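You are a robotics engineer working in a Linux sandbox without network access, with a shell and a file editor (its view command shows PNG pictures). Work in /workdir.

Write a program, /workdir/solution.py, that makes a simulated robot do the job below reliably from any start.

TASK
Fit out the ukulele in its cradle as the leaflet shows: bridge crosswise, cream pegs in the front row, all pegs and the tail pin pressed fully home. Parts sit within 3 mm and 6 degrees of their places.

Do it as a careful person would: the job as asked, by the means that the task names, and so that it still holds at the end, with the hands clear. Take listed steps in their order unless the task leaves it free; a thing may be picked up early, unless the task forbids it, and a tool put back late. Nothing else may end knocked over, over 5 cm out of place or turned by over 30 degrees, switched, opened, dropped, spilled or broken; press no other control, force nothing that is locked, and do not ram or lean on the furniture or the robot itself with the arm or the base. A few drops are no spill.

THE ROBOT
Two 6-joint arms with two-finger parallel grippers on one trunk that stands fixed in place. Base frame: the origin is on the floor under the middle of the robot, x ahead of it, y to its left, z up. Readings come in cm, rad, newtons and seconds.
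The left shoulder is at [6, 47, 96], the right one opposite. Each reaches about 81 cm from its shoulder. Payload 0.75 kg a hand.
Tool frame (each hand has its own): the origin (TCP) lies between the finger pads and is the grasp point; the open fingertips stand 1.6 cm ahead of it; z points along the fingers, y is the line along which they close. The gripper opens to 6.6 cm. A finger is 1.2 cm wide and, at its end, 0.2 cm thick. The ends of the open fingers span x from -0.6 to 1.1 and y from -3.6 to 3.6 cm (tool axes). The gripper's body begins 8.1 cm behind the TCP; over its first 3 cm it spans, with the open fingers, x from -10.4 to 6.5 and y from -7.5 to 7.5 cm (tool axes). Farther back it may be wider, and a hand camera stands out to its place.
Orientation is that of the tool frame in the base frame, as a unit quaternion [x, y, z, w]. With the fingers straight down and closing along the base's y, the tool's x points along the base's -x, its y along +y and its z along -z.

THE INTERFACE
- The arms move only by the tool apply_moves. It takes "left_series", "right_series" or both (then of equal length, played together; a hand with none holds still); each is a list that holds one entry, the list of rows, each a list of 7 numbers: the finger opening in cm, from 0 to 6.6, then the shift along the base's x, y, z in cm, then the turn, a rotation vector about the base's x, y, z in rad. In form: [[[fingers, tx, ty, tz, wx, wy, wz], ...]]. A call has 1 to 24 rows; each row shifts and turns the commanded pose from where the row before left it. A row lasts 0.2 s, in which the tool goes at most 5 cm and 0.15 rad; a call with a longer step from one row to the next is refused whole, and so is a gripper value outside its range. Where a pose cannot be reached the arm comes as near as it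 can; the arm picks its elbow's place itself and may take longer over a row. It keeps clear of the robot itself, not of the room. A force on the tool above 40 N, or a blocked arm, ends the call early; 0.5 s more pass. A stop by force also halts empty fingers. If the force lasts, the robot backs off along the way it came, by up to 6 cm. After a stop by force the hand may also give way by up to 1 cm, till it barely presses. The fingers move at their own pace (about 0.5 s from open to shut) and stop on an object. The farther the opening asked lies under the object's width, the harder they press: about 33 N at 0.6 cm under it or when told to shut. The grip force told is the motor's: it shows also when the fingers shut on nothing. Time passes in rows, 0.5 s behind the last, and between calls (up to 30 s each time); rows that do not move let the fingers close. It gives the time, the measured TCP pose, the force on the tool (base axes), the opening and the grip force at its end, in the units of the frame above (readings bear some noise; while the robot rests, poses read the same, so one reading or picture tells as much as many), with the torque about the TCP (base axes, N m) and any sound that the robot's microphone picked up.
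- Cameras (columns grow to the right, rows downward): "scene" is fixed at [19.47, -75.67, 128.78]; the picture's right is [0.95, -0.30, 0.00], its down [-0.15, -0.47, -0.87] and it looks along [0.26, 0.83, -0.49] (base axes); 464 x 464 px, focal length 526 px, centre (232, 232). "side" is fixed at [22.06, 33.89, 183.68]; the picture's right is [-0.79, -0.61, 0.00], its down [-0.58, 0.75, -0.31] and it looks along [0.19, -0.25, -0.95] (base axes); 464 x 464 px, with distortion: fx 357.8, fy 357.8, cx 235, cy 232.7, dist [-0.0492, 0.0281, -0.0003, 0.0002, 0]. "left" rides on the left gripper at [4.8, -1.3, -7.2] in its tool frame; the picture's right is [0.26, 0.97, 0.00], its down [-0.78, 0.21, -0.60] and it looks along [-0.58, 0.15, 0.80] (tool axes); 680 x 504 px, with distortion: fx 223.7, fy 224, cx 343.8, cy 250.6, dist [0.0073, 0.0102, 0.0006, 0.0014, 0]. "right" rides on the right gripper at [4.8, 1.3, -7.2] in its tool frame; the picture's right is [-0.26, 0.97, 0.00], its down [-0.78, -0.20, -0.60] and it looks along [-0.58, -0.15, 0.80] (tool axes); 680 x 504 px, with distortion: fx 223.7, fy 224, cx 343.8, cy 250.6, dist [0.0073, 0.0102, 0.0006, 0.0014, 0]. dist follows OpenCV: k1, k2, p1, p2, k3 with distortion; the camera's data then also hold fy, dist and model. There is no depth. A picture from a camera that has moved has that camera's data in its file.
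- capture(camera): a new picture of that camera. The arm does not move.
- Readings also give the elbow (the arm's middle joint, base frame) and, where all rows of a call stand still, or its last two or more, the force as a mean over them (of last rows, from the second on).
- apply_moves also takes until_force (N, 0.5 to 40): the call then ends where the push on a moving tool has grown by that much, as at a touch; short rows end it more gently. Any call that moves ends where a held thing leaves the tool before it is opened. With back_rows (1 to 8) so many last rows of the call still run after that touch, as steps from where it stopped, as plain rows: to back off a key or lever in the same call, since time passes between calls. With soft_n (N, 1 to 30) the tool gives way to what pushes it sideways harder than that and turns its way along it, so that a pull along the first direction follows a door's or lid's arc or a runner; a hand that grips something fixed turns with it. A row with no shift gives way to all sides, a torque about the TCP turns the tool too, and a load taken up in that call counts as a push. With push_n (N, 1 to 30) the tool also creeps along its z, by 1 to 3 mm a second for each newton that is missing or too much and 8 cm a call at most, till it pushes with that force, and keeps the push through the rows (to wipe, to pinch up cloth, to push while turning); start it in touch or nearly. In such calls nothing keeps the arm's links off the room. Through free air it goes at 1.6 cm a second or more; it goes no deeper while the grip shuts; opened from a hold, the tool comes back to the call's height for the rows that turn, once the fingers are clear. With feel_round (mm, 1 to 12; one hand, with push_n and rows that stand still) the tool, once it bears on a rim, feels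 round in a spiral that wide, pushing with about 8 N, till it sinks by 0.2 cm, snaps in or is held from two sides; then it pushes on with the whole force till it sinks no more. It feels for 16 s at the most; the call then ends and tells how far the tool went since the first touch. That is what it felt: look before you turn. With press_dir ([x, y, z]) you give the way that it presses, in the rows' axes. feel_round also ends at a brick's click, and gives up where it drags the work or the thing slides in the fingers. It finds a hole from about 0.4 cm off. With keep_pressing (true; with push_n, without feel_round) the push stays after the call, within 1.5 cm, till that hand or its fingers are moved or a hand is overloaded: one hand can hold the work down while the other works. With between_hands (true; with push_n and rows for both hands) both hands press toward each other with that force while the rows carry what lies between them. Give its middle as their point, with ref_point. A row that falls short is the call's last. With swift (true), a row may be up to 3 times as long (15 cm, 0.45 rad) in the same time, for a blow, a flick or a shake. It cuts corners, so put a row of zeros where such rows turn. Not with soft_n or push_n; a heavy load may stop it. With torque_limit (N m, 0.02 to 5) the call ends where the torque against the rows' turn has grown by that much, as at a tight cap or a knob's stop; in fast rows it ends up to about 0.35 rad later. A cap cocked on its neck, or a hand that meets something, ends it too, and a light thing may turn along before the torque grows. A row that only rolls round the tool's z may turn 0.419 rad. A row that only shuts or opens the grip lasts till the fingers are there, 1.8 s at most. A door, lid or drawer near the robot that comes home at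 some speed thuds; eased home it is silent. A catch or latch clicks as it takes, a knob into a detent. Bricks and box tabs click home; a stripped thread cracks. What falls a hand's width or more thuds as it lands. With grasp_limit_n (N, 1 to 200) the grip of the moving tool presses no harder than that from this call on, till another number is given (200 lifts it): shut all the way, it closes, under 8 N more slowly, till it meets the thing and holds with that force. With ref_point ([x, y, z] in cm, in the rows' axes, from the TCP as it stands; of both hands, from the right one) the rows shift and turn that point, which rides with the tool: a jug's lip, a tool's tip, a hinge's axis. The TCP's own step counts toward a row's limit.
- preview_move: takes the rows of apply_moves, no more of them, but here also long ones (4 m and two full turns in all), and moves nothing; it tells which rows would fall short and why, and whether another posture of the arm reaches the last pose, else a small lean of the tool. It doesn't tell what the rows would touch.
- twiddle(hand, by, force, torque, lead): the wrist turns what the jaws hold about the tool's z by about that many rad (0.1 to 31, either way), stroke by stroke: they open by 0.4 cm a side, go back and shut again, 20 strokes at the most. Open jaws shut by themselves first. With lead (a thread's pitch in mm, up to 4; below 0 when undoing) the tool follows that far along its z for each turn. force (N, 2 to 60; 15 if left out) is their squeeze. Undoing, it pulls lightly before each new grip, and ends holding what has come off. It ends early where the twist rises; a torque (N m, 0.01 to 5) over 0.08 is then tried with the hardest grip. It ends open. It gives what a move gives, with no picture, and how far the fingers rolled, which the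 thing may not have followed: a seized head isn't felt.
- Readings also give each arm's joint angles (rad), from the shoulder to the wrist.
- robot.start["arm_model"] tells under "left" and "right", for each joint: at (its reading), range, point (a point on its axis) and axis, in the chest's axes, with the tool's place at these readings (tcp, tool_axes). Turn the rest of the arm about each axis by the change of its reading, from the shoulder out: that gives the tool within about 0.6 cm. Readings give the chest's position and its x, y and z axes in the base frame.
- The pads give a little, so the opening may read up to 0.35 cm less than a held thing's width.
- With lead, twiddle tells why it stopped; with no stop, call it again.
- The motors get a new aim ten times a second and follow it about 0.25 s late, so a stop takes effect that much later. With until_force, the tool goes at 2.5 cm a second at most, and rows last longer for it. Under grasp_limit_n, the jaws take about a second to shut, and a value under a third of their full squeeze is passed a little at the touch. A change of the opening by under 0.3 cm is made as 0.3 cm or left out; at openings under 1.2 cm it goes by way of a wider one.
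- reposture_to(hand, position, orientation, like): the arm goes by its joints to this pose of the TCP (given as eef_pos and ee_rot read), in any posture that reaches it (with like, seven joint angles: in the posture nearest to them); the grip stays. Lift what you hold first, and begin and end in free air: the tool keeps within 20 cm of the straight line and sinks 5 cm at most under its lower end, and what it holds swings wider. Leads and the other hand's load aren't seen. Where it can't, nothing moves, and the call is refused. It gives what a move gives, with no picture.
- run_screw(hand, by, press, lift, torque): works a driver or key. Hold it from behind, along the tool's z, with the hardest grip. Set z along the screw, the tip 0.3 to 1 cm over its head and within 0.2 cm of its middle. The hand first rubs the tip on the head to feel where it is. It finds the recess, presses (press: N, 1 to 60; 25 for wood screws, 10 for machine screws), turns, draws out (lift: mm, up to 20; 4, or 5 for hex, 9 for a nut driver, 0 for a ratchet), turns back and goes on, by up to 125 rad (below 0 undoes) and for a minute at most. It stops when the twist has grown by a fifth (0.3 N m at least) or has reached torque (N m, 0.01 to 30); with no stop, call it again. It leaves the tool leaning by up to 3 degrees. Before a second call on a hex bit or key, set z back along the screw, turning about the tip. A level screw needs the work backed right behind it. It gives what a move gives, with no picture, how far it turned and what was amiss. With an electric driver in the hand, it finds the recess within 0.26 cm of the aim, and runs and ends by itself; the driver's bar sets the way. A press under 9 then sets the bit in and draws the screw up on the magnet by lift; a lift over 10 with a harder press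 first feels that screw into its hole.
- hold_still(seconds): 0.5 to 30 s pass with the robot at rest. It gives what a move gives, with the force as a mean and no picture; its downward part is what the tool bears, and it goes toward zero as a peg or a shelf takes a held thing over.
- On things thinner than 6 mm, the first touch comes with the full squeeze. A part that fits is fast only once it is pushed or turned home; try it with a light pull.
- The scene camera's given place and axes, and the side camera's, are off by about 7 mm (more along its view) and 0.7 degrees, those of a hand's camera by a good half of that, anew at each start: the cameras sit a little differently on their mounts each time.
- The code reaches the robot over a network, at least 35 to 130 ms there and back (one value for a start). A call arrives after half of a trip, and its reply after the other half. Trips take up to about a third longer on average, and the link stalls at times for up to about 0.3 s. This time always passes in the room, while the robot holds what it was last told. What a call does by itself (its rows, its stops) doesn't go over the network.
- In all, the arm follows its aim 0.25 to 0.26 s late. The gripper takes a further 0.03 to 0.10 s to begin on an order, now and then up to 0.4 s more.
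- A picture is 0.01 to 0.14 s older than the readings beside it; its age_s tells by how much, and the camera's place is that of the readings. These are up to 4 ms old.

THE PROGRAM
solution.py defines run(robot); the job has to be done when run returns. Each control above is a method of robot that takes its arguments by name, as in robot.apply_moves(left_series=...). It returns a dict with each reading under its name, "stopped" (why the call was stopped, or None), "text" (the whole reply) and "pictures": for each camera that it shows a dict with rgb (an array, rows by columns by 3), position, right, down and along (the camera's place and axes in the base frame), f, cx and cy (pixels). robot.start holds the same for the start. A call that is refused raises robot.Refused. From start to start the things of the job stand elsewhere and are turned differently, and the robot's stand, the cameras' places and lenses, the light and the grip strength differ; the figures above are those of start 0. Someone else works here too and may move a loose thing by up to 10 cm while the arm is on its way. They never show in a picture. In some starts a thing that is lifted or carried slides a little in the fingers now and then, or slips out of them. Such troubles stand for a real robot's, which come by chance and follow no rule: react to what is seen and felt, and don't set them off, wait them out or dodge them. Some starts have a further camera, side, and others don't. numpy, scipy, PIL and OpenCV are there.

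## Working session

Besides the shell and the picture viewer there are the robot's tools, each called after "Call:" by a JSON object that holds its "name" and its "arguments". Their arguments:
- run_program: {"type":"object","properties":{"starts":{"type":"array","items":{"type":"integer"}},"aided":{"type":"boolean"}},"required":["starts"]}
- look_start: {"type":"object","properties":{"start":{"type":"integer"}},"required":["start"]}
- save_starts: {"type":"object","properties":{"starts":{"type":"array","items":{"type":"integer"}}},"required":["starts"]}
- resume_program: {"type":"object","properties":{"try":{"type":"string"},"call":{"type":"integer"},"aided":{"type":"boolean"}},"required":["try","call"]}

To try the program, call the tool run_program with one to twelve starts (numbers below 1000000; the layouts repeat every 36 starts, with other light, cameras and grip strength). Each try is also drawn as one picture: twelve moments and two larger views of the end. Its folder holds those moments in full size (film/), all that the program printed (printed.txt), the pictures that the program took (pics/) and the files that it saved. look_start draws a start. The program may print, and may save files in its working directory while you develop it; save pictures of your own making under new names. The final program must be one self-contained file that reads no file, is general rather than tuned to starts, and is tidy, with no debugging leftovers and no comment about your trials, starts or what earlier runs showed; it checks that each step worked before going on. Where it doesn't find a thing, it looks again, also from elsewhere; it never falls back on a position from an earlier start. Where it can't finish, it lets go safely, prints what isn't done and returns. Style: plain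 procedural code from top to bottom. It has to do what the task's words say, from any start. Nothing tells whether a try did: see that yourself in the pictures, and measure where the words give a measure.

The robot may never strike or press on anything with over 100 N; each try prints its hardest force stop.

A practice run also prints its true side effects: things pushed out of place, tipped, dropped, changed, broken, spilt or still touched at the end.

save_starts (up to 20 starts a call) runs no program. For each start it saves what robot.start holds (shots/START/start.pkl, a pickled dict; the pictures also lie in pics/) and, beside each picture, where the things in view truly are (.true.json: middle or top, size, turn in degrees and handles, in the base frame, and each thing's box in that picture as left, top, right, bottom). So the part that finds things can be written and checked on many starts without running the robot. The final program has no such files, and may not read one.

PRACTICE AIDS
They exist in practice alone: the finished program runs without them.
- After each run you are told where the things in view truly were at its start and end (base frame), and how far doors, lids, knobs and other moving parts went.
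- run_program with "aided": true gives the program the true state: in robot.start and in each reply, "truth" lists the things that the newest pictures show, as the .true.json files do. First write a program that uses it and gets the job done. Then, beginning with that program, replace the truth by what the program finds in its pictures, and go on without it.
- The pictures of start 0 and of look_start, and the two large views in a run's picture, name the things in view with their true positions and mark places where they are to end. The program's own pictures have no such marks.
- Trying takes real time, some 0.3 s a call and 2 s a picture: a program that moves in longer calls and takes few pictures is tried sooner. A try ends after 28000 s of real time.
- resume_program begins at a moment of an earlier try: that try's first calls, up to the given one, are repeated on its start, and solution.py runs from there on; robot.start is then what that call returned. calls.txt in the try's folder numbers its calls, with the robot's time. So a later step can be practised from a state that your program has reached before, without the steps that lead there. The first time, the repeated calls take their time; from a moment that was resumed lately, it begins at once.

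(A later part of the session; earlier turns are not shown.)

```bash
cd /workdir && cat src/75_hands.py
```

```text
# ---------------------------------------------------------------- taking and letting go


def slackness(part, shift, degrees):
    """The covariance of a held part that may have slid or turned so much between the fingertips."""
    tool = part["on"]["local"]
    cov = spread([shift, min(shift / 4, 0.03), shift], [min(degrees / 3, 2.5), degrees, min(degrees / 2, 4)], tool[:3, :3])
    return lever(cov, place_of(part)[:3, 3] - carry(tool, FINGERTIP))


def held(part):
    return "hand" in part and part["on"] is part["hand"] and part["hand"]["width"] > 0.5 * part["pinched"]


def follow_host(world, view, part):
    """Finds a part's host anew if that is itself a part, which a touch may shift in its seat or knock out of it."""
    host = part["host"]
    if "host" in host:
        loosen(world, host, spread([0.02, 0.02, 0.005], [0.05, 0.05, 0.3]))
        shown = locate(world, view, host, 0.5, spread([0.15, 0.15, 0.05], [0.6, 0.6, 4]))
        host["doubted"] = not shown and (host.get("doubted") or in_plain_view(world, view, host))


def see_held(world, part):
    """A look at a held part and at what lies under it. False if the part is no longer in the hand."""
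    if not held(part):
        return False
    view = look(world, part["hand"])
    follow_host(world, view, part)
    loosen(world, part, slackness(part, 0.015, 0.4))
    any(locate(world, view, part, 0.45, slackness(part, *slack)) for slack in ((0.3, 8), (0.7, 20)))
    return True


def see_standing(world, arm, part):
    """A look at a part that stands free or in its holder."""
    view, holder = look(world, arm), part["on"]
    part["last"] = place_of(part)[:3, 3]
    if not holder.get("stocked"):
        return review(world, view, part)
    shown = sum(locate(world, view, thing) for thing in world["things"].values() if holder is thing or holder is thing["on"])
    if shown and not (in_plain_view(world, view, part) and sighting(world, view, part)["share"] < 0.2):
        return True
    unstock(world, holder)
    return False


def come_to(world, arm, part, tool, opening):
    """Brings the tool to a pose on a standing part, given in that part's frame. False if the part is not where it was."""
    planned, seen = place_of(part), False
    call_up(world, arm)
    arm["opening"] = opening
    for height in (5, 1.8):
        travel(world, arm, shifted(place_of(part) @ tool, height * UP))
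        seen |= see_standing(world, arm, part)
        if not known(part) or np.any(apart(planned, place_of(part)) > [2, 12]):
            return False
    if not seen:
        forget(world, part)
        return False
    steer(world, arm, place_of(part) @ tool, 0.18)
    return True


def draw_near(world, part):
    """Slides a flat part toward the shoulder, with the shut fingertips bearing on its near rim."""
    arm = reach_for(world["arms"], place_of(part)[:3, 3])[0]
    way = -radial(arm, place_of(part))
    tool = reach_for([arm], place_of(part)[:3, 3] + part["rim"] @ np.array([way, UP]) + 0.6 * UP)[1]
    if come_to(world, arm, part, inv(place_of(part)) @ tool, 0):
        pressed = shifted(arm["local"], -1.8 * UP)
        move(world, arm, pressed, shifted(pressed, 6 * way), pace=0.5, free=False)
        move(world, arm, shifted(arm["local"], 3 * UP), pace=1.0, free=False)
        forget(world, part)


def pick(world, part, plan):
    """Takes the part with the planned grip. False if it is not where the plan has it, or is not in the hand afterwards."""
    arm, grip = plan["arm"], inv(place_of(part)) @ plan["start"] @ plan["grip"]
    if not come_to(world, arm, part, grip, min(plan["width"] + 2 * FINGER_ROOM + 0.2, WIDE_OPEN)):
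        return False
    fingers_to(world, arm, 0)
    holder = part["on"]
    part.update(hand=arm, pinched=plan["width"], origins=[dict(pose=place_of(part), drawback=0)] * (holder is world["things"]["table"]))
    off = (inv(arm["local"]) @ place_of(part) @ grip)[:3, 3] * [1, 0, 1]
    put(world, part, arm["local"] @ pose(off) @ inv(grip), np.zeros((6, 6)), arm)
    loosen(world, part, slackness(part, 0.1, 2))
    move(world, arm, shifted(arm["local"], 3 * UP), pace=1.0, free=False)
    if not held(part) and holder.get("stocked"):
        unstock(world, holder)
    return see_held(world, part)


def let_go(world, part, support):
    """Opens the fingers as wide as there is room for, and lifts the hand off the part."""
    arm, heights = part["hand"], widened(height_map(world, part), 0.2)
    relax(world, arm)
    openings = np.minimum(part["pinched"] + np.array([2.5, 1.6, 1.1, 0.7]), WIDE_OPEN)
    roomy = [w for w in openings if headroom(heights, arm["local"][None], *gripper_points(w))[0] > 0]
    put(world, part, place_of(part), spread(0.15, 3), support)
    fingers_to(world, arm, (roomy or openings[-1:])[0])
    move(world, arm, shifted(arm["local"], 3.5 * UP), pace=1.0, free=False)


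# ---------------------------------------------------------------- setting a part into its seat


def seat_of(part, lift=0.0):
    """The part's seat, turned the way round that is nearest to how the part is now."""
    seat = place_of(part["host"]) @ part["seat"]
    yaw = heading(inv(seat) @ place_of(part))
    return seat @ pose(lift * UP) @ spin("z", yaw if is_round(part) else part["alike"] * round(yaw / part["alike"]))


def over_rim(part):
    """How high the points of the part's foot are over the rim of its seat."""
    return carry(inv(seat_of(part, part["depth"])) @ place_of(part), part["foot"])[:, 2]


def off_seat(part):
    """How far the part's foot is aside of its seat."""
    return np.linalg.norm((carry(inv(seat_of(part)) @ place_of(part), part["foot"]) - part["foot"])[:, :2], axis=1).max()


def proud(part):
    return over_rim(part).max() + part["depth"]


def lead_of(part):
    """From where the part is to land to the middle of its seat."""
    seat = seat_of(part)
    return seat[:3, :3] @ (far_side(part["hand"], part, seat) * [*part["lead"], 0])


def caught(part):
    """Whether the whole foot is under the rim. One that shows below the bottom, or short of the middle, is that much higher."""
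    heights, short = over_rim(part), (seat_of(part) - place_of(part))[:3, 3] @ unit(lead_of(part))
    highest = heights.max() + max(-part["depth"] - heights.min(), 0) + max(short, 0) / 2
    return highest < -part["entry"] and off_seat(part) < 0.24 + part["entry"]


def joint_rates(part):
    """How a held part shifts, and turns about the vertical, with each joint."""
    arm = part["hand"]
    points, axes = skeleton(arm["links"], arm["q"])[1:]
    return np.c_[np.cross(axes, place_of(part)[:3, 3] - misreading(arm)[:3] - points), axes[:, 2]].T


def sink(world, part, by, shift=np.zeros(3), yaw=0.0):
    """Lowers a held part by the shoulder alone, while waist and wrist make up the rest of a shift and a turn.
    The elbow, which sticks, is left alone. Tells how far the part came down."""
    arm, before, rates = part["hand"], place_of(part)[2, 3], joint_rates(part)
    aim = arm["aim"].copy()
    aim[FINE_JOINTS] += np.linalg.solve(rates[:, FINE_JOINTS], [*shift, yaw])
    lag = lag_terms(arm, arm["q"], np.ones(6))[SHOULDER] @ arm["lags"][SHOULDER]
    aim[SHOULDER] = arm["q"][SHOULDER] + lag - by / rates[2, SHOULDER]
    send(world, arm, [(arm["aim"] + aim) / 2, aim])
    return before - place_of(part)[2, 3]


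def bottom_out(world, part, most):
    """Lowers a held part till it bears on something, or by that much."""
    push, end = 0.25, place_of(part)[2, 3] - most
    while push < 0.6 and place_of(part)[2, 3] > end and not part["hand"]["astray"]:
        push += 0.15 * (sink(world, part, push) < 0.06)


def line_up(world, part, cant, aside):
    """Brings the held part just over the near side of its seat, far side dipped. Gives the pose in which it is to land."""
    arm = part["hand"]
    for attempt in range(6):
        seat = seat_of(part, part["depth"])
        landing = shifted(canted(arm, part, seat, cant, part["foot"]), aside - lead_of(part))
        hover = shifted(landing, 0.7 * UP + 0.2 * radial(arm, seat))
        miss = twist_to(place_of(part), hover)
        if attempt and np.linalg.norm(miss[:2]) < 0.35 and abs(miss[2]) < 0.35 and np.linalg.norm(miss[3:]) < 1.5 * DEG:
            break
        if over_rim(part).min() < 0.2:
            move(world, arm, shifted(arm["local"], (0.8 - over_rim(part).min()) * UP), pace=0.4, free=False)
        regain(world, arm)
        steer(world, arm, hover @ inv(part["local"]), 0.2)
        if not see_held(world, part):
            break
    return landing


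def feel_in(world, part, landing):
    """Steers the held part down on the landing. From there it slides across the seat till it drops in or gets nowhere."""
    arm, push, stalls, lead = part["hand"], 0.2, 0, lead_of(part)
    for _ in range(30):
        heights = over_rim(part)
        if arm["astray"] or heights.max() < -part["entry"] - 0.18 or stalls > 4 + np.linalg.norm(lead) / 0.06:
            break
        miss = twist_to(place_of(part), shifted(landing, 2 * lead * (stalls > 0)))
        rates = joint_rates(part)[:3, SHOULDER]
        shift = (0.7 * (miss[:3] - min(miss[2], 0) * rates / rates[2])).clip(-0.08, 0.08) * [1, 1, 0]
        came = sink(world, part, max(push, heights.min() / 2), shift, 0 if is_round(part) or stalls else 0.6 * miss[5])
        if came > 0.05:
            push = 0.2
        elif over_rim(part).min() < -0.04 or push > 0.6:
            push, stalls = push + np.clip(part["bearing"] - push, -0.15, 0.15), stalls + 1
        else:
            push += 0.15


def bear_down(world, arm, goal, newtons, rocks=()):
    """Pushes straight down toward the goal, and eases off.
    A cocked peg jams, so till something snaps the wrist rocks to and fro by those degrees."""
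    pushing, aim = move(world, arm, goal, pace=0.3, free=False, newtons=newtons), arm["aim"]
    for degrees in rocks:
        if pushing and "snap" not in world["heard"]:
            end = aim + degrees * DEG * np.eye(6)[PITCH]
            pushing = send(world, arm, [*np.linspace(arm["aim"], end, 4 + int(4 * abs(degrees)))[1:], end])
    relax(world, arm)


def push_in(world, part):
    """Takes a part that has entered its seat as far down as the grip will. False if it has come out again."""
    if not part["pushes"]:
        bottom_out(world, part, over_rim(part).min() + part["depth"] + 0.05)
    for newtons, rocks in part["pushes"]:
        bear_down(world, part["hand"], seat_of(part, 0.2) @ inv(part["local"]), newtons, rocks)
        if "snap" in world["heard"]:
            break
        if see_held(world, part) and over_rim(part).min() > -0.15:
            return False
    return True


def enter(world, part, cant):
    """Offers the held part to its seat, a little farther off the middle each time, till its whole foot is in."""
    for attempt in range(10):
        aside = 0.05 * np.sqrt(attempt) * np.array([np.cos(2.4 * attempt), np.sin(2.4 * attempt), 0])
        landing = line_up(world, part, cant, aside)
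        if not held(part) or apart(place_of(part), landing)[0] > 3:
            return False
        feel_in(world, part, landing)
        if not see_held(world, part):
            return False
        if caught(part) and push_in(world, part):
            return True
        if upset(part["host"]) or strain(part["hand"], landing @ inv(part["local"])) > HOPELESS:
            break
    return False


def inspect(world, view, part):
    """Measures how high and how straight a part sits in its seat. False if it does not show there."""
    follow_host(world, view, part)
    T = seat_of(part, 0.2) if known(part) else place_of(part["host"]) @ part["seat"]
    put(world, part, T, part["play"] + spread(0, [0, 0, 30 * is_round(part)]), part["host"])
    return locate(world, view, part, 0.55, part["askew"]) and proud(part) > -0.2


def in_seat(part):
    return over_rim(part).min() < -0.15 and off_seat(part) < 0.3


def is_home(part):
    return proud(part) < part["home"] and apart(seat_of(part), place_of(part))[1] < 4.5


def upset(host):
    """Whether a part that carries another has left its own seat, or no longer shows there."""
    return "host" in host and (host.get("doubted") or not is_home(host))


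def overlook(world, part, roll):
    """A slanting look at a part's seat, with the hand rolled by that many degrees."""
    top = carry(place_of(part["host"]) @ part["seat"], corners_of(part["form"])[:, 2].max() * UP)
    arm, tool = reach_for(world["arms"], top + 4 * UP)
    tool = tool @ spin("z", roll)
    call_up(world, arm)
    arm["opening"] = WIDE_OPEN
    travel(world, arm, shifted(tool, 3.5 * tool[:3, 0] * [1, 1, 0]))
    return look(world, arm)


def poise(world, thing, point):
    """Brings shut fingertips just over a point of a thing. Gives the hand, and its pose with the fingertips on the base's origin."""
    arm, tool = reach_for(world["arms"], carry(place_of(thing), point))
    axes = tool[:3, :3]
    tool = pose(-axes @ (FINGERTIP - [np.clip(8 * axes[2, 0], -0.45, 0.45), 0, 0]), axes)
    call_up(world, arm)
    arm["opening"] = 0
    travel(world, arm, shifted(tool, carry(place_of(thing), point) + 2 * UP))
    look(world, arm)
    steer(world, arm, shifted(tool, carry(place_of(thing), point) + 0.5 * UP), 0.12)
    look(world, arm)
    return arm, tool


def hold_down(world, thing, point):
    """Parks a hand with its fingertips bearing lightly on a point of a thing."""
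    arm, tool = poise(world, thing, point)
    move(world, arm, shifted(tool, carry(place_of(thing), point)), pace=0.3, free=False, newtons=5)
    arm["parked"] = True
    return arm


def press(world, part, newtons):
    """Presses on top of a part with the shut fingers, while the other hand holds the ukulele in its cradle if need be."""
    top = corners_of(part["form"])[:, 2].max() * UP
    helpers = [hold_down(world, part["host"], point) for point in part.get("holds", ())]
    arm, tool = poise(world, part, top)
    bear_down(world, arm, shifted(tool, carry(seat_of(part, 0.2), top)), newtons, (-1.5, 1.2, -3, 2.4) if part["pushes"] else ())
    for hand in (arm, *helpers):
        move(world, hand, shifted(hand["local"], 2.5 * UP), pace=1.0, free=False)
        fingers_to(world, hand, 4)
        hand["parked"] = False
    return arm


def make_sure(world, part):
    """Checks that a part is home, and presses it while it is in its seat but not home. A push fit is home once it has snapped."""
    arm = part["hand"]
    for newtons in (*part["presses"], None):
        snapped = bool(part["pushes"]) and "snap" in world["heard"]
        seen = inspect(world, look(world, arm), part)
        if part["slotted"] or not (seen or snapped):
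            seen = any(inspect(world, overlook(world, part, roll), part) for roll in (80, -80, 40, -40, 0))
        if snapped or seen and is_home(part):
            return True
        if not seen:
            forget(world, part)
        if not seen or not in_seat(part) or newtons is None:
            return False
        arm = press(world, part, newtons)


def approach(world, part, goal):
    """Brings the held part over the goal, by way of a place from which the hand is placed against the ukulele."""
    arm, over = part["hand"], shifted(goal, (part["depth"] + 1.4) * UP)
    for offset in (part.get("lookout", (0, 0, 4)), (-4.5, 0, 4), (-7, 0, 9)):
        travel(world, arm, shifted(over, offset) @ inv(part["local"]), part)
        if not see_held(world, part):
            return False
        if arm["placed"]:
            break
    travel(world, arm, over @ inv(part["local"]), part)
    return see_held(world, part)


def install(world, part):
    """Carries the held part to its seat, sets it in and lets go. False if it did not get in."""
    goal = best_goal(world, part, seatings(part["hand"], part))
    if not (approach(world, part, goal["pose"]) and enter(world, part, goal["cant"])):
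        return False
    let_go(world, part, part["host"])
    return True


# ---------------------------------------------------------------- setting a part down on the table


def bare_spots(world, arm, part):
    """Places in the middle of the table with room for the part, by a fresh picture. Those near the table's edge come last."""
    call_up(world, arm)
    travel(world, arm, pointing(arm, *STATIONS[arm["name"]][1]), part if part["on"] is arm else None)
    view, level = look(world, arm), place_of(world["things"]["table"])[2, 3]
    spots = np.array([(x, y, level) for x in range(30, 56, 2) for y in range(-24, 25, 2)])
    room = np.linalg.norm(part["foot"], axis=1).max() + 2.2
    rings = np.vstack([at_height(circle(radius, n=16), 0) for radius in np.arange(0.3, room + 0.5, 0.5)])
    ahead = np.array([(x, y, 0) for x in (-6, -8, -10) for y in range(-8, 9, 2)])
    green = paint_map(view, PAINT["table"])
    bare, margin = (lookup(green, project(view, spots[:, None] + probes), cv2.BORDER_CONSTANT).mean(1) for probes in (rings, ahead))
    order, chosen = np.argsort(np.linalg.norm(spots[:, :2] - [42, 0], axis=1) + 25 * np.maximum(0.75 - margin, 0)), []
    for spot in spots[order[bare[order] > bare.max() - 0.03]]:
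        chosen += [spot] * all(np.linalg.norm(spot - other) > 5 for other in chosen)
    return chosen


def resting(part, spot, tip, yaws):
    return [dict(pose=pose(spot) @ spin("z", yaw) @ lying(part, tip), drawback=AWKWARD / 2 * bool(tip)) for yaw in yaws]


def plan_relay(world, part):
    """The best plan to stand the part on the table where a hand takes it well to its seat, or else to lay it where it can be stood up."""
    spots, best = bare_spots(world, reach_for(world["arms"], place_of(part)[:3, 3])[0], part), dict(cost=np.inf)
    for tip, period in part["lies"][:1 + (lean(place_of(part)) > 45)]:
        for spot in spots[:4 if tip else None] if best["cost"] > 1.5 * AWKWARD else ():
            for yaw in range(0, period if tip else part["alike"], 45):
                goals = resting(part, spot, tip, range(yaw, 360, period if tip else part["alike"]))
                plan = dict(plan_transfer(world, part, goals), relay=goals)
                if plan["cost"] < best["cost"]:
                    stood = resting(part, spot, 0, range(0, 360, 15)) if tip else None
                    plan["cost"] += plan_transfer(world, part, stood, goals[0]["pose"])["cost"]
                    best = min(best, plan, key=lambda plan: plan["cost"])
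    return best


def set_down(world, part, goals):
    """Stands the held part on the table, in the one of the poses that suits the grip. Keeps hold of it if the hand can't get there."""
    arm, table = part["hand"], world["things"]["table"]
    goal = best_goal(world, part, goals)["pose"]
    travel(world, arm, shifted(goal, 2.5 * UP) @ inv(part["local"]), part)
    for gap in (1.0, 0.7):
        if not see_held(world, part):
            return False
        regain(world, arm)
        steer(world, arm, shifted(goal, gap * UP) @ inv(part["local"]), 0.25)
    bottom_out(world, part, place_of(part)[2, 3] - goal[2, 3] + 1.8)
    if place_of(part)[2, 3] > goal[2, 3] + 2:
        return False
    let_go(world, part, table)
    loosen(world, part, spread([0.2, 0.2, 0.1], 3))
    return review(world, look(world, arm), part)


def put_aside(world, part):
    """Frees the hand of a part that did not get to its place: puts it back where it stood, or else wherever there is room."""
    move(world, part["hand"], shifted(part["hand"]["local"], 3 * UP), pace=1.0, free=False)
    if part["origins"]:
        set_down(world, part, part["origins"])
    if held(part):
        spots = bare_spots(world, part["hand"], part)
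        goals = [goal for spot in spots for tip, _ in part["lies"][:2] for goal in resting(part, spot, tip, range(0, 360, 45))]
        set_down(world, part, goals)
```

```bash
cd /workdir && grep -v sink runs/044_start288/log.txt | awk '/== nut/,/== saddle/' | cut -c1-220 | head -120; head -5 runs/044_start288/log.txt | cut -c1-200; cat dev/hooks.py
```

```text
41 fit_part ===== nut False 47 calls; now 168 t 335.8 cpu 69.84 wall 399.34
42 see_standing True [44.69, 42.93, 74.47] uku 0.78/64 blo 0.94/296 sad 0.96/44
43 see_standing True [44.68, 42.93, 74.47] uku 0.75/6 blo 0.92/320 sad 1.00/52
44 see_held -17.08 +20.96 h -1.72 -1.70 r -0.8 +0.2 +0.5 F [0, 0, -9] w 0.33 [0.74, 0.0, 2.59] sou 0.70/17 sou 0.70/16 sad 0.86/54
44 pick saddle True left cost 2.51 w 0.4 tilt 11.38 False
45 see_held -0.27 -0.15 h +5.02 +5.36 r +5.6 +3.9 +0.4 F [-2, 2, 2] w 0.33 [0.75, -0.0, 2.58] sou 0.81/263 sad 0.75/48 sad 0.89/56
46 see_held +0.26 +0.15 h +1.41 +1.60 r +5.7 +1.9 -0.5 F [7, -4, 6] w 0.33 [0.68, -0.0, 2.58] uku 0.95/897 sou 0.93/281 sad 0.86/54
47 see_held -0.28 +0.09 h +0.57 +0.88 r +6.1 +3.5 -0.0 F [-28, 15, 0] w 0.33 [0.66, -0.01, 2.58] sou 0.90/226 sad 0.77/49 sad 0.75/50
47 line_up 2 -0.28 +0.09 h +0.57 +0.88 r +6.1 +3.5 -0.0
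48 see_held +0.06 +0.01 h -0.55 -0.24 r +5.8 +3.5 -0.5 F [-7, 4, 7] w 0.33 [0.67, -0.0, 2.56] uku 0.97/985 sou 0.88/233 sad 0.83/30
48 push_in 3 +0.15 +0.03 h -0.51 -0.22 r +5.9 +3.2 -0.6
48 enter ----- saddle True 16
49 inspect saddle True proud 0.2 -0.07 -0.00 h -0.45 -0.40 r +0.2 -0.6 -0.2 uku 0.95/866 sou 0.89/272 sad 0.88/44
50 inspect saddle True proud -0.07 +0.01 +0.01 h -0.70 -0.67 r -1.2 -0.3 +0.0 uku 0.94/691 sou 0.86/105 sad 1.00/39
50 fit_part ===== saddle True 38 calls; now 206 t 399.9 cpu 74.44 wall 460.7
5 survey 15
6 see_standing True [57.37, 50.55, 73.99] uku 0.66/39 sou 0.97/371 sou 0.97/371
7 see_standing True [57.36, 50.54, 73.99] uku 0.36/9 sou 0.83/349 sou 0.83/349
8 see_held -14.80 +23.88 h -0.86 -0.79 r -0.0 +0.4 -66.3 F [-2, -1, -8] w 1.71 [0.52, -0.02, 2.6] uku 0.33/6 uku 0.53/9 sou 0.82/351
8 pick soundboard True left cost 0.1 w 1.8 tilt 13.29 False


import pickle, time, traceback
LOG, MOVES, CLOCK, BUDGET = [], [], [0.0], dict(looks=450, wall=3600)
_look, _fit, _run = look, fit, run
OUT = open("log.txt", "w")
def fmt(a):
    return " ".join(str(np.round(x, 2).tolist() if isinstance(x, np.ndarray) else round(float(x), 2) if isinstance(x, (float, np.floating)) else x) for x in a)
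def say(*a):
    OUT.write("%d " % (len(LOG) - 1) + fmt(a) + "\n"); OUT.flush()
def snapshot(world):
    return {n: place_of(t) for n, t in world["things"].items() if known(t)}
def close_log(world):
    if LOG and "after" not in LOG[-1]:
        LOG[-1]["after"] = snapshot(world); LOG[-1]["cam"] = LOG[-1].pop("view")["pose"]
        pickle.dump(LOG[-1], open("look%03d.pkl" % (len(LOG) - 1), "wb")); LOG[-1] = dict(after=0)
class Spy:
    def __init__(s, robot): s.robot, s.start, s.Refused, s.calls = robot, robot.start, robot.Refused, 0
    def __getattr__(s, name):
        def call(**k):
            r = getattr(s.robot, name)(**k); s.last = r; s.calls += 1; CLOCK[0] = r.get("time", CLOCK[0])
            extra = {k: v for k, v in r.items() if not k.startswith(("left_", "right_", "chest")) and k not in ("text", "pictures", "time", "truth", "taken", "stops so far") and "allow a turn" not in k and v is not None}
            if extra: say("call", s.calls, name, str(extra)[:300])
            return r
        return call
def look(world, arm):
    close_log(world)
    if len(LOG) > BUDGET["looks"] or time.time() - T0 > BUDGET["wall"]: raise RuntimeError("budget")
    LOG.append(dict(fits=[], hand=arm["name"], width=arm["width"], before=snapshot(world), call=world["robot"].calls))
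    view = _look(world, arm); r = world["robot"].last
    pic = dict(r["pictures"][arm["name"]]); pic["rgb"] = cv2.imencode(".png", pic["rgb"])[1]
    LOG[-1].update(picture=pic, view=view, q=arm["q"], truth=r.get("truth"))
    return view
def fit(view, form, T, cov, others=(), start=None, tries=3):
    f = _fit(view, form, T, cov, others, start, tries)
    if LOG and "fits" in LOG[-1]:
        kind = [k for k, v in KINDS.items() if v["form"] is form]
        LOG[-1]["fits"].append((kind[0] if kind else "fingers", T, cov, f))
    return f
_send, SENDS = send, []
def send(world, arm, aims, **o):
    close_log(world)
    r = _send(world, arm, aims, **o); SENDS.append((len(LOG), arm["name"], arm["aim"], arm["q"], len(aims))); arm["force"] = np.array(world["robot"].last[arm["name"] + "_contact_force"])
    return r
def shares():
    return " ".join("%s %.2f/%d" % (k[:3], f["share"], f["count"]) for k, _, _, f in LOG[-1].get("fits", [])[-3:])
_follow = follow
def follow(world, arm, path, free=True, newtons=0):
    rec = dict(hand=arm["name"], q0=arm["q"], aim0=arm["aim"], path=np.array(path), lags=arm["lags"].copy(), free=free, newtons=newtons, look=len(LOG), astray=arm["astray"])
    r = _follow(world, arm, path, free, newtons)
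    MOVES.append(dict(rec, q=arm["q"], aim=arm["aim"], ran=r, force=arm["force"], links=arm["links"]))
    return r
def where(part):
    if not known(part) or not known(part["host"]): return ["?"]
    S = seat_of(part, part["depth"]); d = twist_to(S, place_of(part)); o = radial(part["hand"], S); B = np.array([o, np.cross(UP, o), UP])
    if part["kind"] in ("nut", "saddle"): B = np.array([np.sign(S[0, 0]) * S[:3, 0], np.sign(S[1, 1]) * S[:3, 1], UP])
    return ["%+.2f %+.2f" % tuple((B @ d[:3])[:2]), "h %+.2f %+.2f" % (over_rim(part).min(), over_rim(part).max()), "r %+.1f %+.1f %+.1f" % tuple(B @ d[3:] / DEG)]
def traced(name, tell):
    inner = globals()[name]
    def outer(world, *a, **k):
        c = world["robot"].calls; r = inner(world, *a, **k); say(name, *tell(r, world["robot"].calls - c, *a)); return r
    globals()[name] = outer
traced("see_held", lambda r, n, p: [*where(p), "F", p["hand"]["force"].round(0).astype(int), "w", p["hand"]["width"], (inv(p["hand"]["local"]) @ place_of(p))[:3, 3], shares()])
traced("see_standing", lambda r, n, a, p: [r, place_of(p)[:3, 3] if known(p) else None, shares()])
traced("line_up", lambda r, n, p, *a: [n, *where(p)])
traced("sink", lambda r, n, p, by, *a: [by, *where(p), p["hand"]["force"].round(0).astype(int)])
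traced("inspect", lambda r, n, v, p: [p["name"], r, "proud", proud(p), *where(p), shares()])
traced("enter", lambda r, n, p, c: ["-----", p["name"], r, n])
traced("push_in", lambda r, n, p: [n, *where(p)])
traced("press", lambda r, n, p, f: [f])
traced("pick", lambda r, n, p, pl: [p["name"], r, pl["arm"]["name"], "cost", pl["cost"], "w", pl["width"], "tilt", np.arcsin(-(pl["goal"] @ pl["grip"])[2, 0]) / DEG, "relay" in pl])
traced("set_down", lambda r, n, p, g: [r, g[0]["pose"][:3, 3], place_of(p)[:3, 3] if known(p) else None, lean(place_of(p)) if known(p) else None, shares()])
traced("find", lambda r, n, p: [p["name"], r, *([place_of(p)[:3, 3], lean(place_of(p))] if r else [])])
traced("survey", lambda r, n, *a: [n])
traced("fit_part", lambda r, n, p: ["=====", p["name"], r, n, "calls; now", WORLD[0]["robot"].calls, "t", CLOCK[0], "cpu", time.process_time(), "wall", time.time() - T0])
WORLD, T0, _set_up = [], time.time(), set_up
def set_up(robot):
    WORLD.append(_set_up(Spy(robot))); return WORLD[0]
def run(robot):
    try: _run(robot)
    except Exception: print(traceback.format_exc()[-500:] if "budget" not in traceback.format_exc() else "budget")
    close_log(WORLD[0]); pickle.dump(MOVES, open("moves.pkl", "wb")); pickle.dump(SENDS, open("sends.pkl", "wb"))
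    print(len(LOG), "looks", WORLD[0]["robot"].calls, "calls", round(CLOCK[0]), "s; wall", round(time.time() - T0))
```

```bash
cd /workdir && for s in 288 290 294; do echo "### $s"; grep -v sink runs/044_start$s/log.txt | awk '/===== fretboard/{f=1} f{print} /===== nut/{exit}' | cut -c1-200; done
```

```text
### 288
28 fit_part ===== fretboard True 68 calls; now 121 t 215.0 cpu 31.25 wall 262.11
30 see_standing True [44.86, 30.65, 73.98] uku 0.87/294 nut 0.76/57 nut 0.76/57
31 see_standing True [44.85, 30.67, 73.98] uku 0.66/81 nut 0.97/85 nut 0.97/85
32 see_held -16.37 +39.91 h -0.86 -0.82 r +2.9 -0.7 -28.6 F [-2, 1, -8] w 3.48 [0.41, -0.01, 2.64] uku 0.75/145 uku 0.74/147 nut 0.92/71
32 pick nut True left cost 7.06 w 3.6 tilt 10.0 True
33 see_held -13.41 +13.22 h -1.34 -1.30 r -0.6 +0.4 +45.4 F [-21, 20, 1] w 3.48 [0.47, -0.01, 2.72] uku 0.75/206 uku 0.77/210 nut 0.99/76
34 see_held -12.96 +13.27 h -2.91 -2.88 r -0.2 -0.5 +45.2 F [-22, 22, 2] w 3.48 [0.46, -0.01, 2.75] uku 0.81/156 nut 0.99/76
35 set_down True [48.0, 4.0, 73.98] [47.55, 4.54, 74.84] 19.16 uku 0.79/402 nut 0.77/70 nut 0.77/70
36 see_standing True [47.05, 4.68, 74.38] nut 0.00/0 nut 0.00/0 nut 0.97/91
36 pick nut False right cost 6.89 w 0.8 tilt 35.98 False
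38 find nut True [47.35, 4.67, 74.38] 90.0
40 find nut True [47.34, 4.65, 74.38] 90.0
41 fit_part ===== nut False 47 calls; now 168 t 335.8 cpu 69.84 wall 399.34
### 290
21 fit_part ===== fretboard True 36 calls; now 89 t 158.3 cpu 27.77 wall 194.6
23 see_standing True [45.11, 32.16, 74.04] uku 0.70/278 nut 1.00/87 nut 1.00/87
24 see_standing True [45.11, 32.16, 74.04] uku 0.73/120 nut 0.99/92 nut 0.99/92
25 see_held -15.83 +41.49 h -1.06 -1.00 r -2.4 +0.5 -3.2 F [1, 0, -9] w 3.48 [0.87, 0.0, 2.67] uku 0.66/150 uku 0.68/158 nut 0.94/76
25 pick nut True left cost 5.64 w 3.6 tilt 25.0 True
26 see_held -12.66 +11.50 h -1.68 -1.62 r +1.3 +0.0 -89.8 F [-17, 23, 3] w 3.48 [0.86, 0.0, 2.67] uku 0.24/89 uku 0.53/146 nut 0.98/80
27 see_held -12.54 +11.20 h -2.69 -2.67 r -0.5 -0.7 +89.9 F [-14, 16, 5] w 3.48 [0.86, 0.01, 2.67] uku 0.22/62 uku 0.25/111 nut 0.98/80
28 set_down True [48.0, 2.0, 74.04] [48.13, 2.25, 73.88] 3.85 uku 0.61/160 nut 1.00/82 nut 1.00/82
29 see_standing True [48.13, 2.24, 73.88] uku 0.68/144 nut 0.82/69 nut 0.82/69
30 see_standing True [48.14, 2.25, 73.88] uku 0.96/119 nut 0.73/55 nut 0.73/55
31 see_held -11.90 +12.19 h -0.81 -0.75 r -1.7 +0.6 -87.5 F [19, 17, -9] w 0.67 [1.66, 0.13, 2.94] uku 0.62/89 nut 0.55/31 nut 0.80/45
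31 pick nut True right cost 4.57 w 0.8 tilt 35.95 False
32 see_held +0.15 -0.54 h +4.71 +4.96 r -2.5 +3.4 -0.9 F [-3, -2, 3] w 0.67 [1.65, 0.12, 2.95] uku 0.96/337 nut 0.93/52
33 see_held +0.09 +0.17 h +2.06 +2.33 r -3.5 +3.6 +0.0 F [2, 3, 4] w 0.67 [1.64, 0.12, 2.97] uku 0.94/427 nut 0.80/45
34 see_held -0.24 +0.05 h +0.85 +1.14 r -3.9 +3.9 +0.2 F [4, 4, 5] w 0.67 [1.64, 0.12, 2.98] uku 0.93/447 nut 0.80/36
34 line_up 2 -0.24 +0.05 h +0.85 +1.14 r -3.9 +3.9 +0.2
35 see_held +0.11 +0.03 h -0.67 +0.09 r -7.6 +10.5 +0.6 F [-6, -2, 9] w 0.67 [1.77, -0.05, 2.95] uku 0.90/473 nut 0.25/7 nut 1.00/34
36 see_held -0.07 -0.14 h +0.71 +0.99 r -4.1 +3.6 -0.9 F [11, 12, -2] w 0.67 [1.79, -0.07, 2.92] uku 0.93/453 nut 0.98/53
36 line_up 6 -0.07 -0.14 h +0.71 +0.99 r -4.1 +3.6 -0.9
37 see_held +0.25 +0.09 h -0.10 +0.06 r -7.0 +1.0 +0.4 F [-20, -16, 11] w 0.67 [1.7, -0.21, 2.98] uku 0.90/458 nut 0.52/17 nut 0.97/32
38 see_held -0.21 -0.05 h +0.92 +1.22 r -3.0 +4.0 +0.2 F [17, 18, -7] w 0.67 [1.73, -0.16, 2.91] uku 0.94/447 nut 0.85/47
38 line_up 3 -0.21 -0.05 h +0.92 +1.22 r -3.0 +4.0 +0.2
39 see_held -0.11 +0.06 h -0.60 +0.04 r +1.6 +9.8 -0.4 F [0, 0, 6] w 0.67 [1.92, -0.08, 2.65] uku 0.91/456 nut 0.68/17 nut 0.91/32
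40 see_held -0.01 +0.07 h +0.76 +1.04 r -3.6 +3.7 -0.0 F [3, 1, 4] w 0.67 [1.91, -0.07, 2.65] uku 0.94/472 nut 0.93/37
40 line_up 3 -0.01 +0.07 h +0.76 +1.04 r -3.6 +3.7 -0.0
41 see_held +0.57 +0.18 h +0.17 +0.49 r -2.1 +4.6 +0.9 F [1, 2, 6] w 0.67 [1.82, -0.11, 2.63] uku 0.95/488 nut 0.53/18 nut 0.72/26
42 see_held -0.56 -0.25 h +0.94 +1.17 r -4.0 +2.9 -2.8 F [9, 7, -9] w 0.67 [1.87, -0.14, 2.35] uku 0.92/453 nut 0.81/44
43 see_held -0.35 +0.01 h +0.55 +1.21 r -3.5 +9.8 -0.2 F [0, 1, -7] w 0.67 [2.03, -0.14, 2.37] uku 0.92/471 nut 0.80/39 nut 0.76/34
44 see_held -0.13 +0.05 h +0.97 +1.25 r -3.3 +3.8 -0.2 F [15, 16, -8] w 0.67 [2.03, -0.14, 2.37] uku 0.88/459 nut 0.77/40 nut 0.87/47
44 line_up 7 -0.13 +0.05 h +0.97 +1.25 r -3.3 +3.8 -0.2
45 see_held -0.11 +0.01 h -0.58 +0.02 r +0.0 +9.7 -1.8 F [-21, -16, 13] w 0.7 [2.14, -0.15, 2.07] uku 0.88/433 nut 0.65/20 nut 0.80/43
46 see_held +0.09 -0.15 h +0.80 +1.17 r -3.6 +5.0 +0.7 F [3, 2, 4] w 0.67 [2.16, -0.16, 2.08] uku 0.80/389 uku 0.80/396 nut 0.89/51
46 line_up 4 +0.09 -0.15 h +0.80 +1.17 r -3.6 +5.0 +0.7
47 see_held +0.31 -0.05 h -0.53 -0.15 r +0.3 +6.0 +0.3 F [-11, -3, 9] w 0.72 [1.97, -0.25, 2.07] uku 0.90/424 nut 0.45/15 nut 0.75/24
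48 see_held -0.31 +0.24 h +0.88 +1.19 r +0.8 +4.8 +0.1 F [5, 4, -2] w 0.67 [2.11, -0.11, 1.91] uku 0.87/427 nut 0.66/31 nut 0.96/47
49 see_held -0.33 +0.16 h +0.90 +1.19 r -3.3 +4.0 -0.3 F [-11, -12, 7] w 0.67 [2.12, -0.1, 1.87] uku 0.83/418 nut 0.90/43
49 line_up 6 -0.33 +0.16 h +0.90 +1.19 r -3.3 +4.0 -0.3
50 see_held +0.66 +0.27 h +0.90 +0.91 r +0.1 +0.1 +0.4 F [0, 0, 8] w 0.67 [2.07, -0.08, 1.87] uku 0.71/359 nut 0.78/32 nut 0.95/40
51 see_held -0.40 -0.14 h +0.61 +0.94 r -3.7 +4.3 -0.1 F [0, -3, -7] w 0.67 [2.08, -0.07, 1.85] uku 0.82/431 nut 0.83/44
51 line_up 2 -0.40 -0.14 h +0.61 +0.94 r -3.7 +4.3 -0.1
52 see_held +0.25 -0.06 h -0.23 +0.24 r -3.0 +6.8 +0.1 F [-13, -10, 12] w 0.7 [1.91, -0.15, 1.77] uku 0.90/437 nut 0.29/14 nut 0.84/41
53 see_held -0.03 +0.02 h +0.76 +1.06 r -3.7 +4.1 +0.1 F [17, 13, -10] w 0.67 [1.91, -0.14, 1.69] uku 0.82/426 nut 0.85/39
53 line_up 4 -0.03 +0.02 h +0.76 +1.06 r -3.7 +4.1 +0.1
54 see_held +0.02 -0.08 h -0.29 +0.53 r +1.5 +12.8 -1.2 F [-11, -11, 10] w 0.7 [1.96, -0.16, 1.08] uku 0.91/423 nut 0.31/14 nut 0.79/49
55 see_held -0.42 -0.09 h +0.67 +1.03 r -3.9 +4.9 +0.1 F [7, 6, -4] w 0.67 [1.99, -0.16, 1.04] uku 0.45/172 nut 0.75/47 nut 0.77/50
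55 line_up 4 -0.42 -0.09 h +0.67 +1.03 r -3.9 +4.9 +0.1
56 see_held +0.42 -0.12 h +0.32 +1.47 r +6.2 +17.4 +1.7 F [2, -6, 5] w 0.67 [1.55, -0.14, 0.63] uku 0.88/291 nut 0.19/12 nut 0.59/34
56 enter ----- nut False 235
57 see_held -11.27 +12.45 h +1.39 +1.51 r +3.7 -2.0 -86.9 F [-18, -14, 9] w 0.67 [1.5, -0.13, 0.61] uku 0.23/3 nut 0.66/37 nut 0.69/40
58 see_held -10.74 +12.87 h +1.75 +1.89 r +5.2 -3.4 -87.5 F [-20, -12, 8] w 0.67 [1.5, -0.11, 0.59] uku 0.02/20 nut 0.64/35 nut 0.62/35
58 set_down False [48.14, 2.25, 73.88] [48.56, 2.59, 76.64] 3.57 
60 see_held -12.72 -1.19 h -0.66 -0.33 r -0.7 +6.2 +86.2 F [-18, -7, 20] w 0.67 [1.5, -0.11, 0.59] nut 0.00/0 nut 0.00/0 nut 0.00/0
60 call 407 apply_moves {'stopped': 'stopped in row 5 (right hand): the force on the tool passed its limit at 40 N (the readings are from after the stop); the commanded pose is now the measured one', 
61 see_held -12.06 -0.65 h -0.03 +0.14 r +1.7 +4.5 +88.1 F [8, 4, -1] w 0.67 [1.47, -0.11, 0.67] uku 0.00/0 nut 0.61/20 nut 0.75/24
61 call 410 apply_moves {'stopped': 'stopped in row 5 (right hand): the force on the tool passed its limit at 40 N (the readings are from after the stop); the commanded pose is now the measured one', 
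61 set_down False [42.0, -8.0, 74.05] [47.83, -10.36, 78.02] 4.19 
62 find nut True [49.31, -10.99, 74.45] 90.0
64 find nut True [49.3, -10.98, 74.45] 90.0
66 find nut True [49.29, -10.97, 74.45] 90.0
67 fit_part ===== nut False 336 calls; now 425 t 648.5 cpu 86.47 wall 803.64
### 294
21 fit_part ===== fretboard True 39 calls; now 90 t 154.6 cpu 23.59 wall 192.19
22 see_standing True [44.04, -3.2, 74.16] uku 0.80/268 nut 0.78/53 nut 0.78/53
23 see_standing True [44.04, -3.19, 74.15] uku 0.87/208 nut 0.73/55 nut 0.73/55
24 see_held -11.67 +21.28 h -0.85 -0.82 r +0.3 -0.4 +73.9 F [0, -2, -9] w 0.68 [0.9, 0.0, 3.24] uku 0.86/200 nut 0.71/40 nut 0.75/41
24 pick nut True right cost 0.91 w 0.8 tilt 10.88 False
24 call 99 apply_moves {'stopped': 'stopped in row 15 (right hand): the held thing left the tool; the commanded pose is now the measured one', 'stopped in row 15 (right hand)': 'the held thing left th
24 see_held -3.24 +5.72 h +5.33 +5.68 r -2.8 +4.6 +21.2 F [11, 6, 2] w 0.0 [0.9, 0.0, 3.24] 
25 find nut True [51.89, -12.68, 74.56] 90.0
27 see_standing True [51.64, -12.43, 74.56] nut 0.00/0 nut 0.00/0 nut 0.77/48
28 see_standing True [51.68, -12.44, 74.56] uku 0.84/117 nut 0.79/63 nut 0.79/63
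28 call 112 apply_moves {'stopped': 'stopped in row 6 (right hand): the force on the tool passed its limit at 60 N (the readings are from after the stop); the commanded pose is now the measured one', 
28 see_held -4.64 +11.33 h -2.22 -1.36 r +82.6 -37.7 -40.4 F [0, -2, -9] w 0.0 [0.2, 0.01, 4.18] 
28 pick nut False right cost 26.41 w 3.6 tilt 55.84 False
29 find nut True [51.94, -12.69, 74.56] 90.0
31 see_standing True [51.76, -12.38, 74.56] nut 0.00/0 nut 0.00/0 nut 0.80/49
32 see_standing True [51.76, -12.39, 74.55] uku 0.83/111 nut 0.90/71 nut 0.90/71
32 call 128 apply_moves {'stopped': 'stopped in row 6 (right hand): the force on the tool passed its limit at 65 N (the readings are from after the stop); the commanded pose is now the measured one', 
32 see_held -4.78 +11.40 h -2.07 -1.18 r +82.9 -36.7 -40.2 F [3, 1, -9] w 0.0 [0.75, 0.01, 4.11] 
32 pick nut False right cost 26.14 w 3.6 tilt 55.83 False
33 find nut True [51.95, -12.7, 74.56] 90.0
35 see_standing True [51.86, -12.31, 74.55] nut 0.00/0 nut 0.00/0 nut 0.85/51
36 see_standing True [51.81, -12.35, 74.55] uku 0.77/98 nut 0.81/64 nut 0.81/64
36 call 144 apply_moves {'stopped': 'stopped in row 7 (right hand): the force on the tool passed its limit at 53 N (the readings are from after the stop); the commanded pose is now the measured one', 
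36 see_held -4.35 +11.26 h -2.23 -1.41 r +83.1 -37.3 -38.6 F [-2, -2, -10] w 0.0 [0.15, 0.0, 3.93] 
36 pick nut False right cost 27.1 w 3.6 tilt 55.81 False
37 find nut True [51.96, -12.69, 74.56] 90.0
39 see_standing True [51.69, -12.49, 74.55] nut 0.00/0 nut 0.00/0 nut 0.80/49
40 see_standing True [51.74, -12.5, 74.56] uku 0.81/109 nut 0.85/68 nut 0.85/68
40 call 160 apply_moves {'stopped': 'stopped in row 7 (right hand): the force on the tool passed its limit at 56 N (the readings are from after the stop); the commanded pose is now the measured one', 
40 see_held -4.60 +11.50 h -2.12 -1.23 r +84.1 -37.6 -40.0 F [6, 3, -8] w 0.0 [-0.02, 0.01, 4.13] 
40 pick nut False right cost 27.97 w 3.6 tilt 55.79 False
41 find nut True [51.99, -12.69, 74.56] 90.0
43 see_standing True [51.72, -12.45, 74.56] nut 0.00/0 nut 0.00/0 nut 0.85/51
44 see_standing True [51.75, -12.45, 74.56] uku 0.84/117 nut 0.82/66 nut 0.82/66
44 call 176 apply_moves {'stopped': 'stopped in row 7 (right hand): the force on the tool passed its limit at 48 N (the readings are from after the stop); the commanded pose is now the measured one', 
44 see_held -4.37 +11.05 h -2.23 -1.43 r +83.1 -38.4 -38.8 F [-1, -1, -10] w 0.0 [0.0, 0.0, 4.05] 
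44 pick nut False right cost 30.16 w 3.6 tilt 55.79 False
45 find nut True [52.01, -12.69, 74.56] 90.0
47 see_standing True [51.84, -12.37, 74.55] nut 0.00/0 nut 0.00/0 nut 0.77/48
48 see_standing True [51.83, -12.38, 74.55] uku 0.85/116 nut 0.86/70 nut 0.86/70
48 see_held -4.96 +11.86 h -2.83 -1.99 r +82.7 -36.8 -38.8 F [10, 6, -8] w 0.0 [0.99, 0.0, 2.46] 
48 pick nut False right cost 31.15 w 3.6 tilt 55.78 False
49 find nut True [51.89, -12.89, 74.56] 90.0
51 see_standing True [51.91, -12.9, 74.56] uku 0.55/242 nut 0.95/54 nut 0.95/54
52 see_standing True [51.91, -12.89, 74.55] uku 0.59/113 nut 0.90/71 nut 0.90/71
52 call 210 apply_moves {'stopped': 'stopped in row 7 (right hand): the force on the tool passed its limit at 49 N (the readings are from after the stop); the commanded pose is now the measured one', 
52 see_held -4.12 +11.03 h -1.99 -1.14 r +84.5 -37.2 -38.0 F [8, 5, -9] w 0.0 [0.08, 0.0, 4.08] 
52 pick nut False right cost 31.17 w 3.6 tilt 55.76 False
53 find nut True [51.91, -12.92, 74.56] 90.0
55 see_standing True [51.74, -12.59, 74.55] nut 0.00/0 nut 0.00/0 nut 0.88/53
56 see_standing True [51.74, -12.59, 74.55] uku 0.82/111 nut 0.85/68 nut 0.85/68
56 call 226 apply_moves {'stopped': 'stopped in row 7 (right hand): the force on the tool passed its limit at 56 N (the readings are from after the stop); the commanded pose is now the measured one', 
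56 see_held -4.80 +11.21 h -2.07 -1.21 r +84.0 -37.3 -39.0 F [0, 0, -10] w 0.0 [0.46, 0.0, 4.03] 
56 pick nut False right cost 32.06 w 3.6 tilt 55.75 False
57 find nut True [51.91, -12.91, 74.56] 90.0
59 see_standing True [51.58, -12.67, 74.55] nut 0.00/0 nut 0.00/0 nut 0.82/50
60 see_standing True [51.63, -12.67, 74.56] uku 0.82/120 nut 0.81/65 nut 0.81/65
60 call 242 apply_moves {'stopped': 'stopped in row 6 (right hand): the force on the tool passed its limit at 68 N (the readings are from after the stop); the commanded pose is now the measured one', 
60 see_held -5.14 +11.30 h -2.15 -1.29 r +83.1 -37.3 -39.6 F [0, -1, -9] w 0.0 [0.26, 0.0, 4.33] 
60 pick nut False right cost 32.95 w 3.6 tilt 55.74 False
61 find nut True [51.93, -12.9, 74.56] 90.0
63 see_standing True [51.78, -12.74, 74.55] nut 0.00/0 nut 0.00/0 nut 0.86/51
64 see_standing True [51.79, -12.75, 74.55] uku 0.83/107 nut 0.85/68 nut 0.85/68
64 call 258 apply_moves {'stopped': 'stopped in row 6 (right hand): the force on the tool passed its limit at 60 N (the readings are from after the stop); the commanded pose is now the measured one', 
64 see_held -4.34 +10.82 h -2.20 -1.33 r +83.3 -37.6 -39.6 F [2, 1, -9] w 0.0 [0.15, 0.0, 4.19] 
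64 pick nut False right cost 33.93 w 3.6 tilt 55.73 False
65 find nut True [51.94, -12.92, 74.56] 90.0
67 see_standing True [51.73, -12.61, 74.55] nut 0.00/0 nut 0.00/0 nut 0.80/49
68 see_standing True [51.74, -12.62, 74.55] uku 0.79/106 nut 0.80/65 nut 0.80/65
68 call 274 apply_moves {'stopped': 'stopped in row 7 (right hand): the force on the tool passed its limit at 57 N (the readings are from after the stop); the commanded pose is now the measured one', 
68 see_held -4.74 +11.32 h -2.17 -1.30 r +83.8 -36.7 -38.7 F [6, 4, -7] w 0.0 [0.15, 0.0, 4.09] 
68 pick nut False right cost 35.07 w 3.6 tilt 55.72 False
68 fit_part ===== nut False 188 calls; now 278 t 781.7 cpu 226.88 wall 874.65
```

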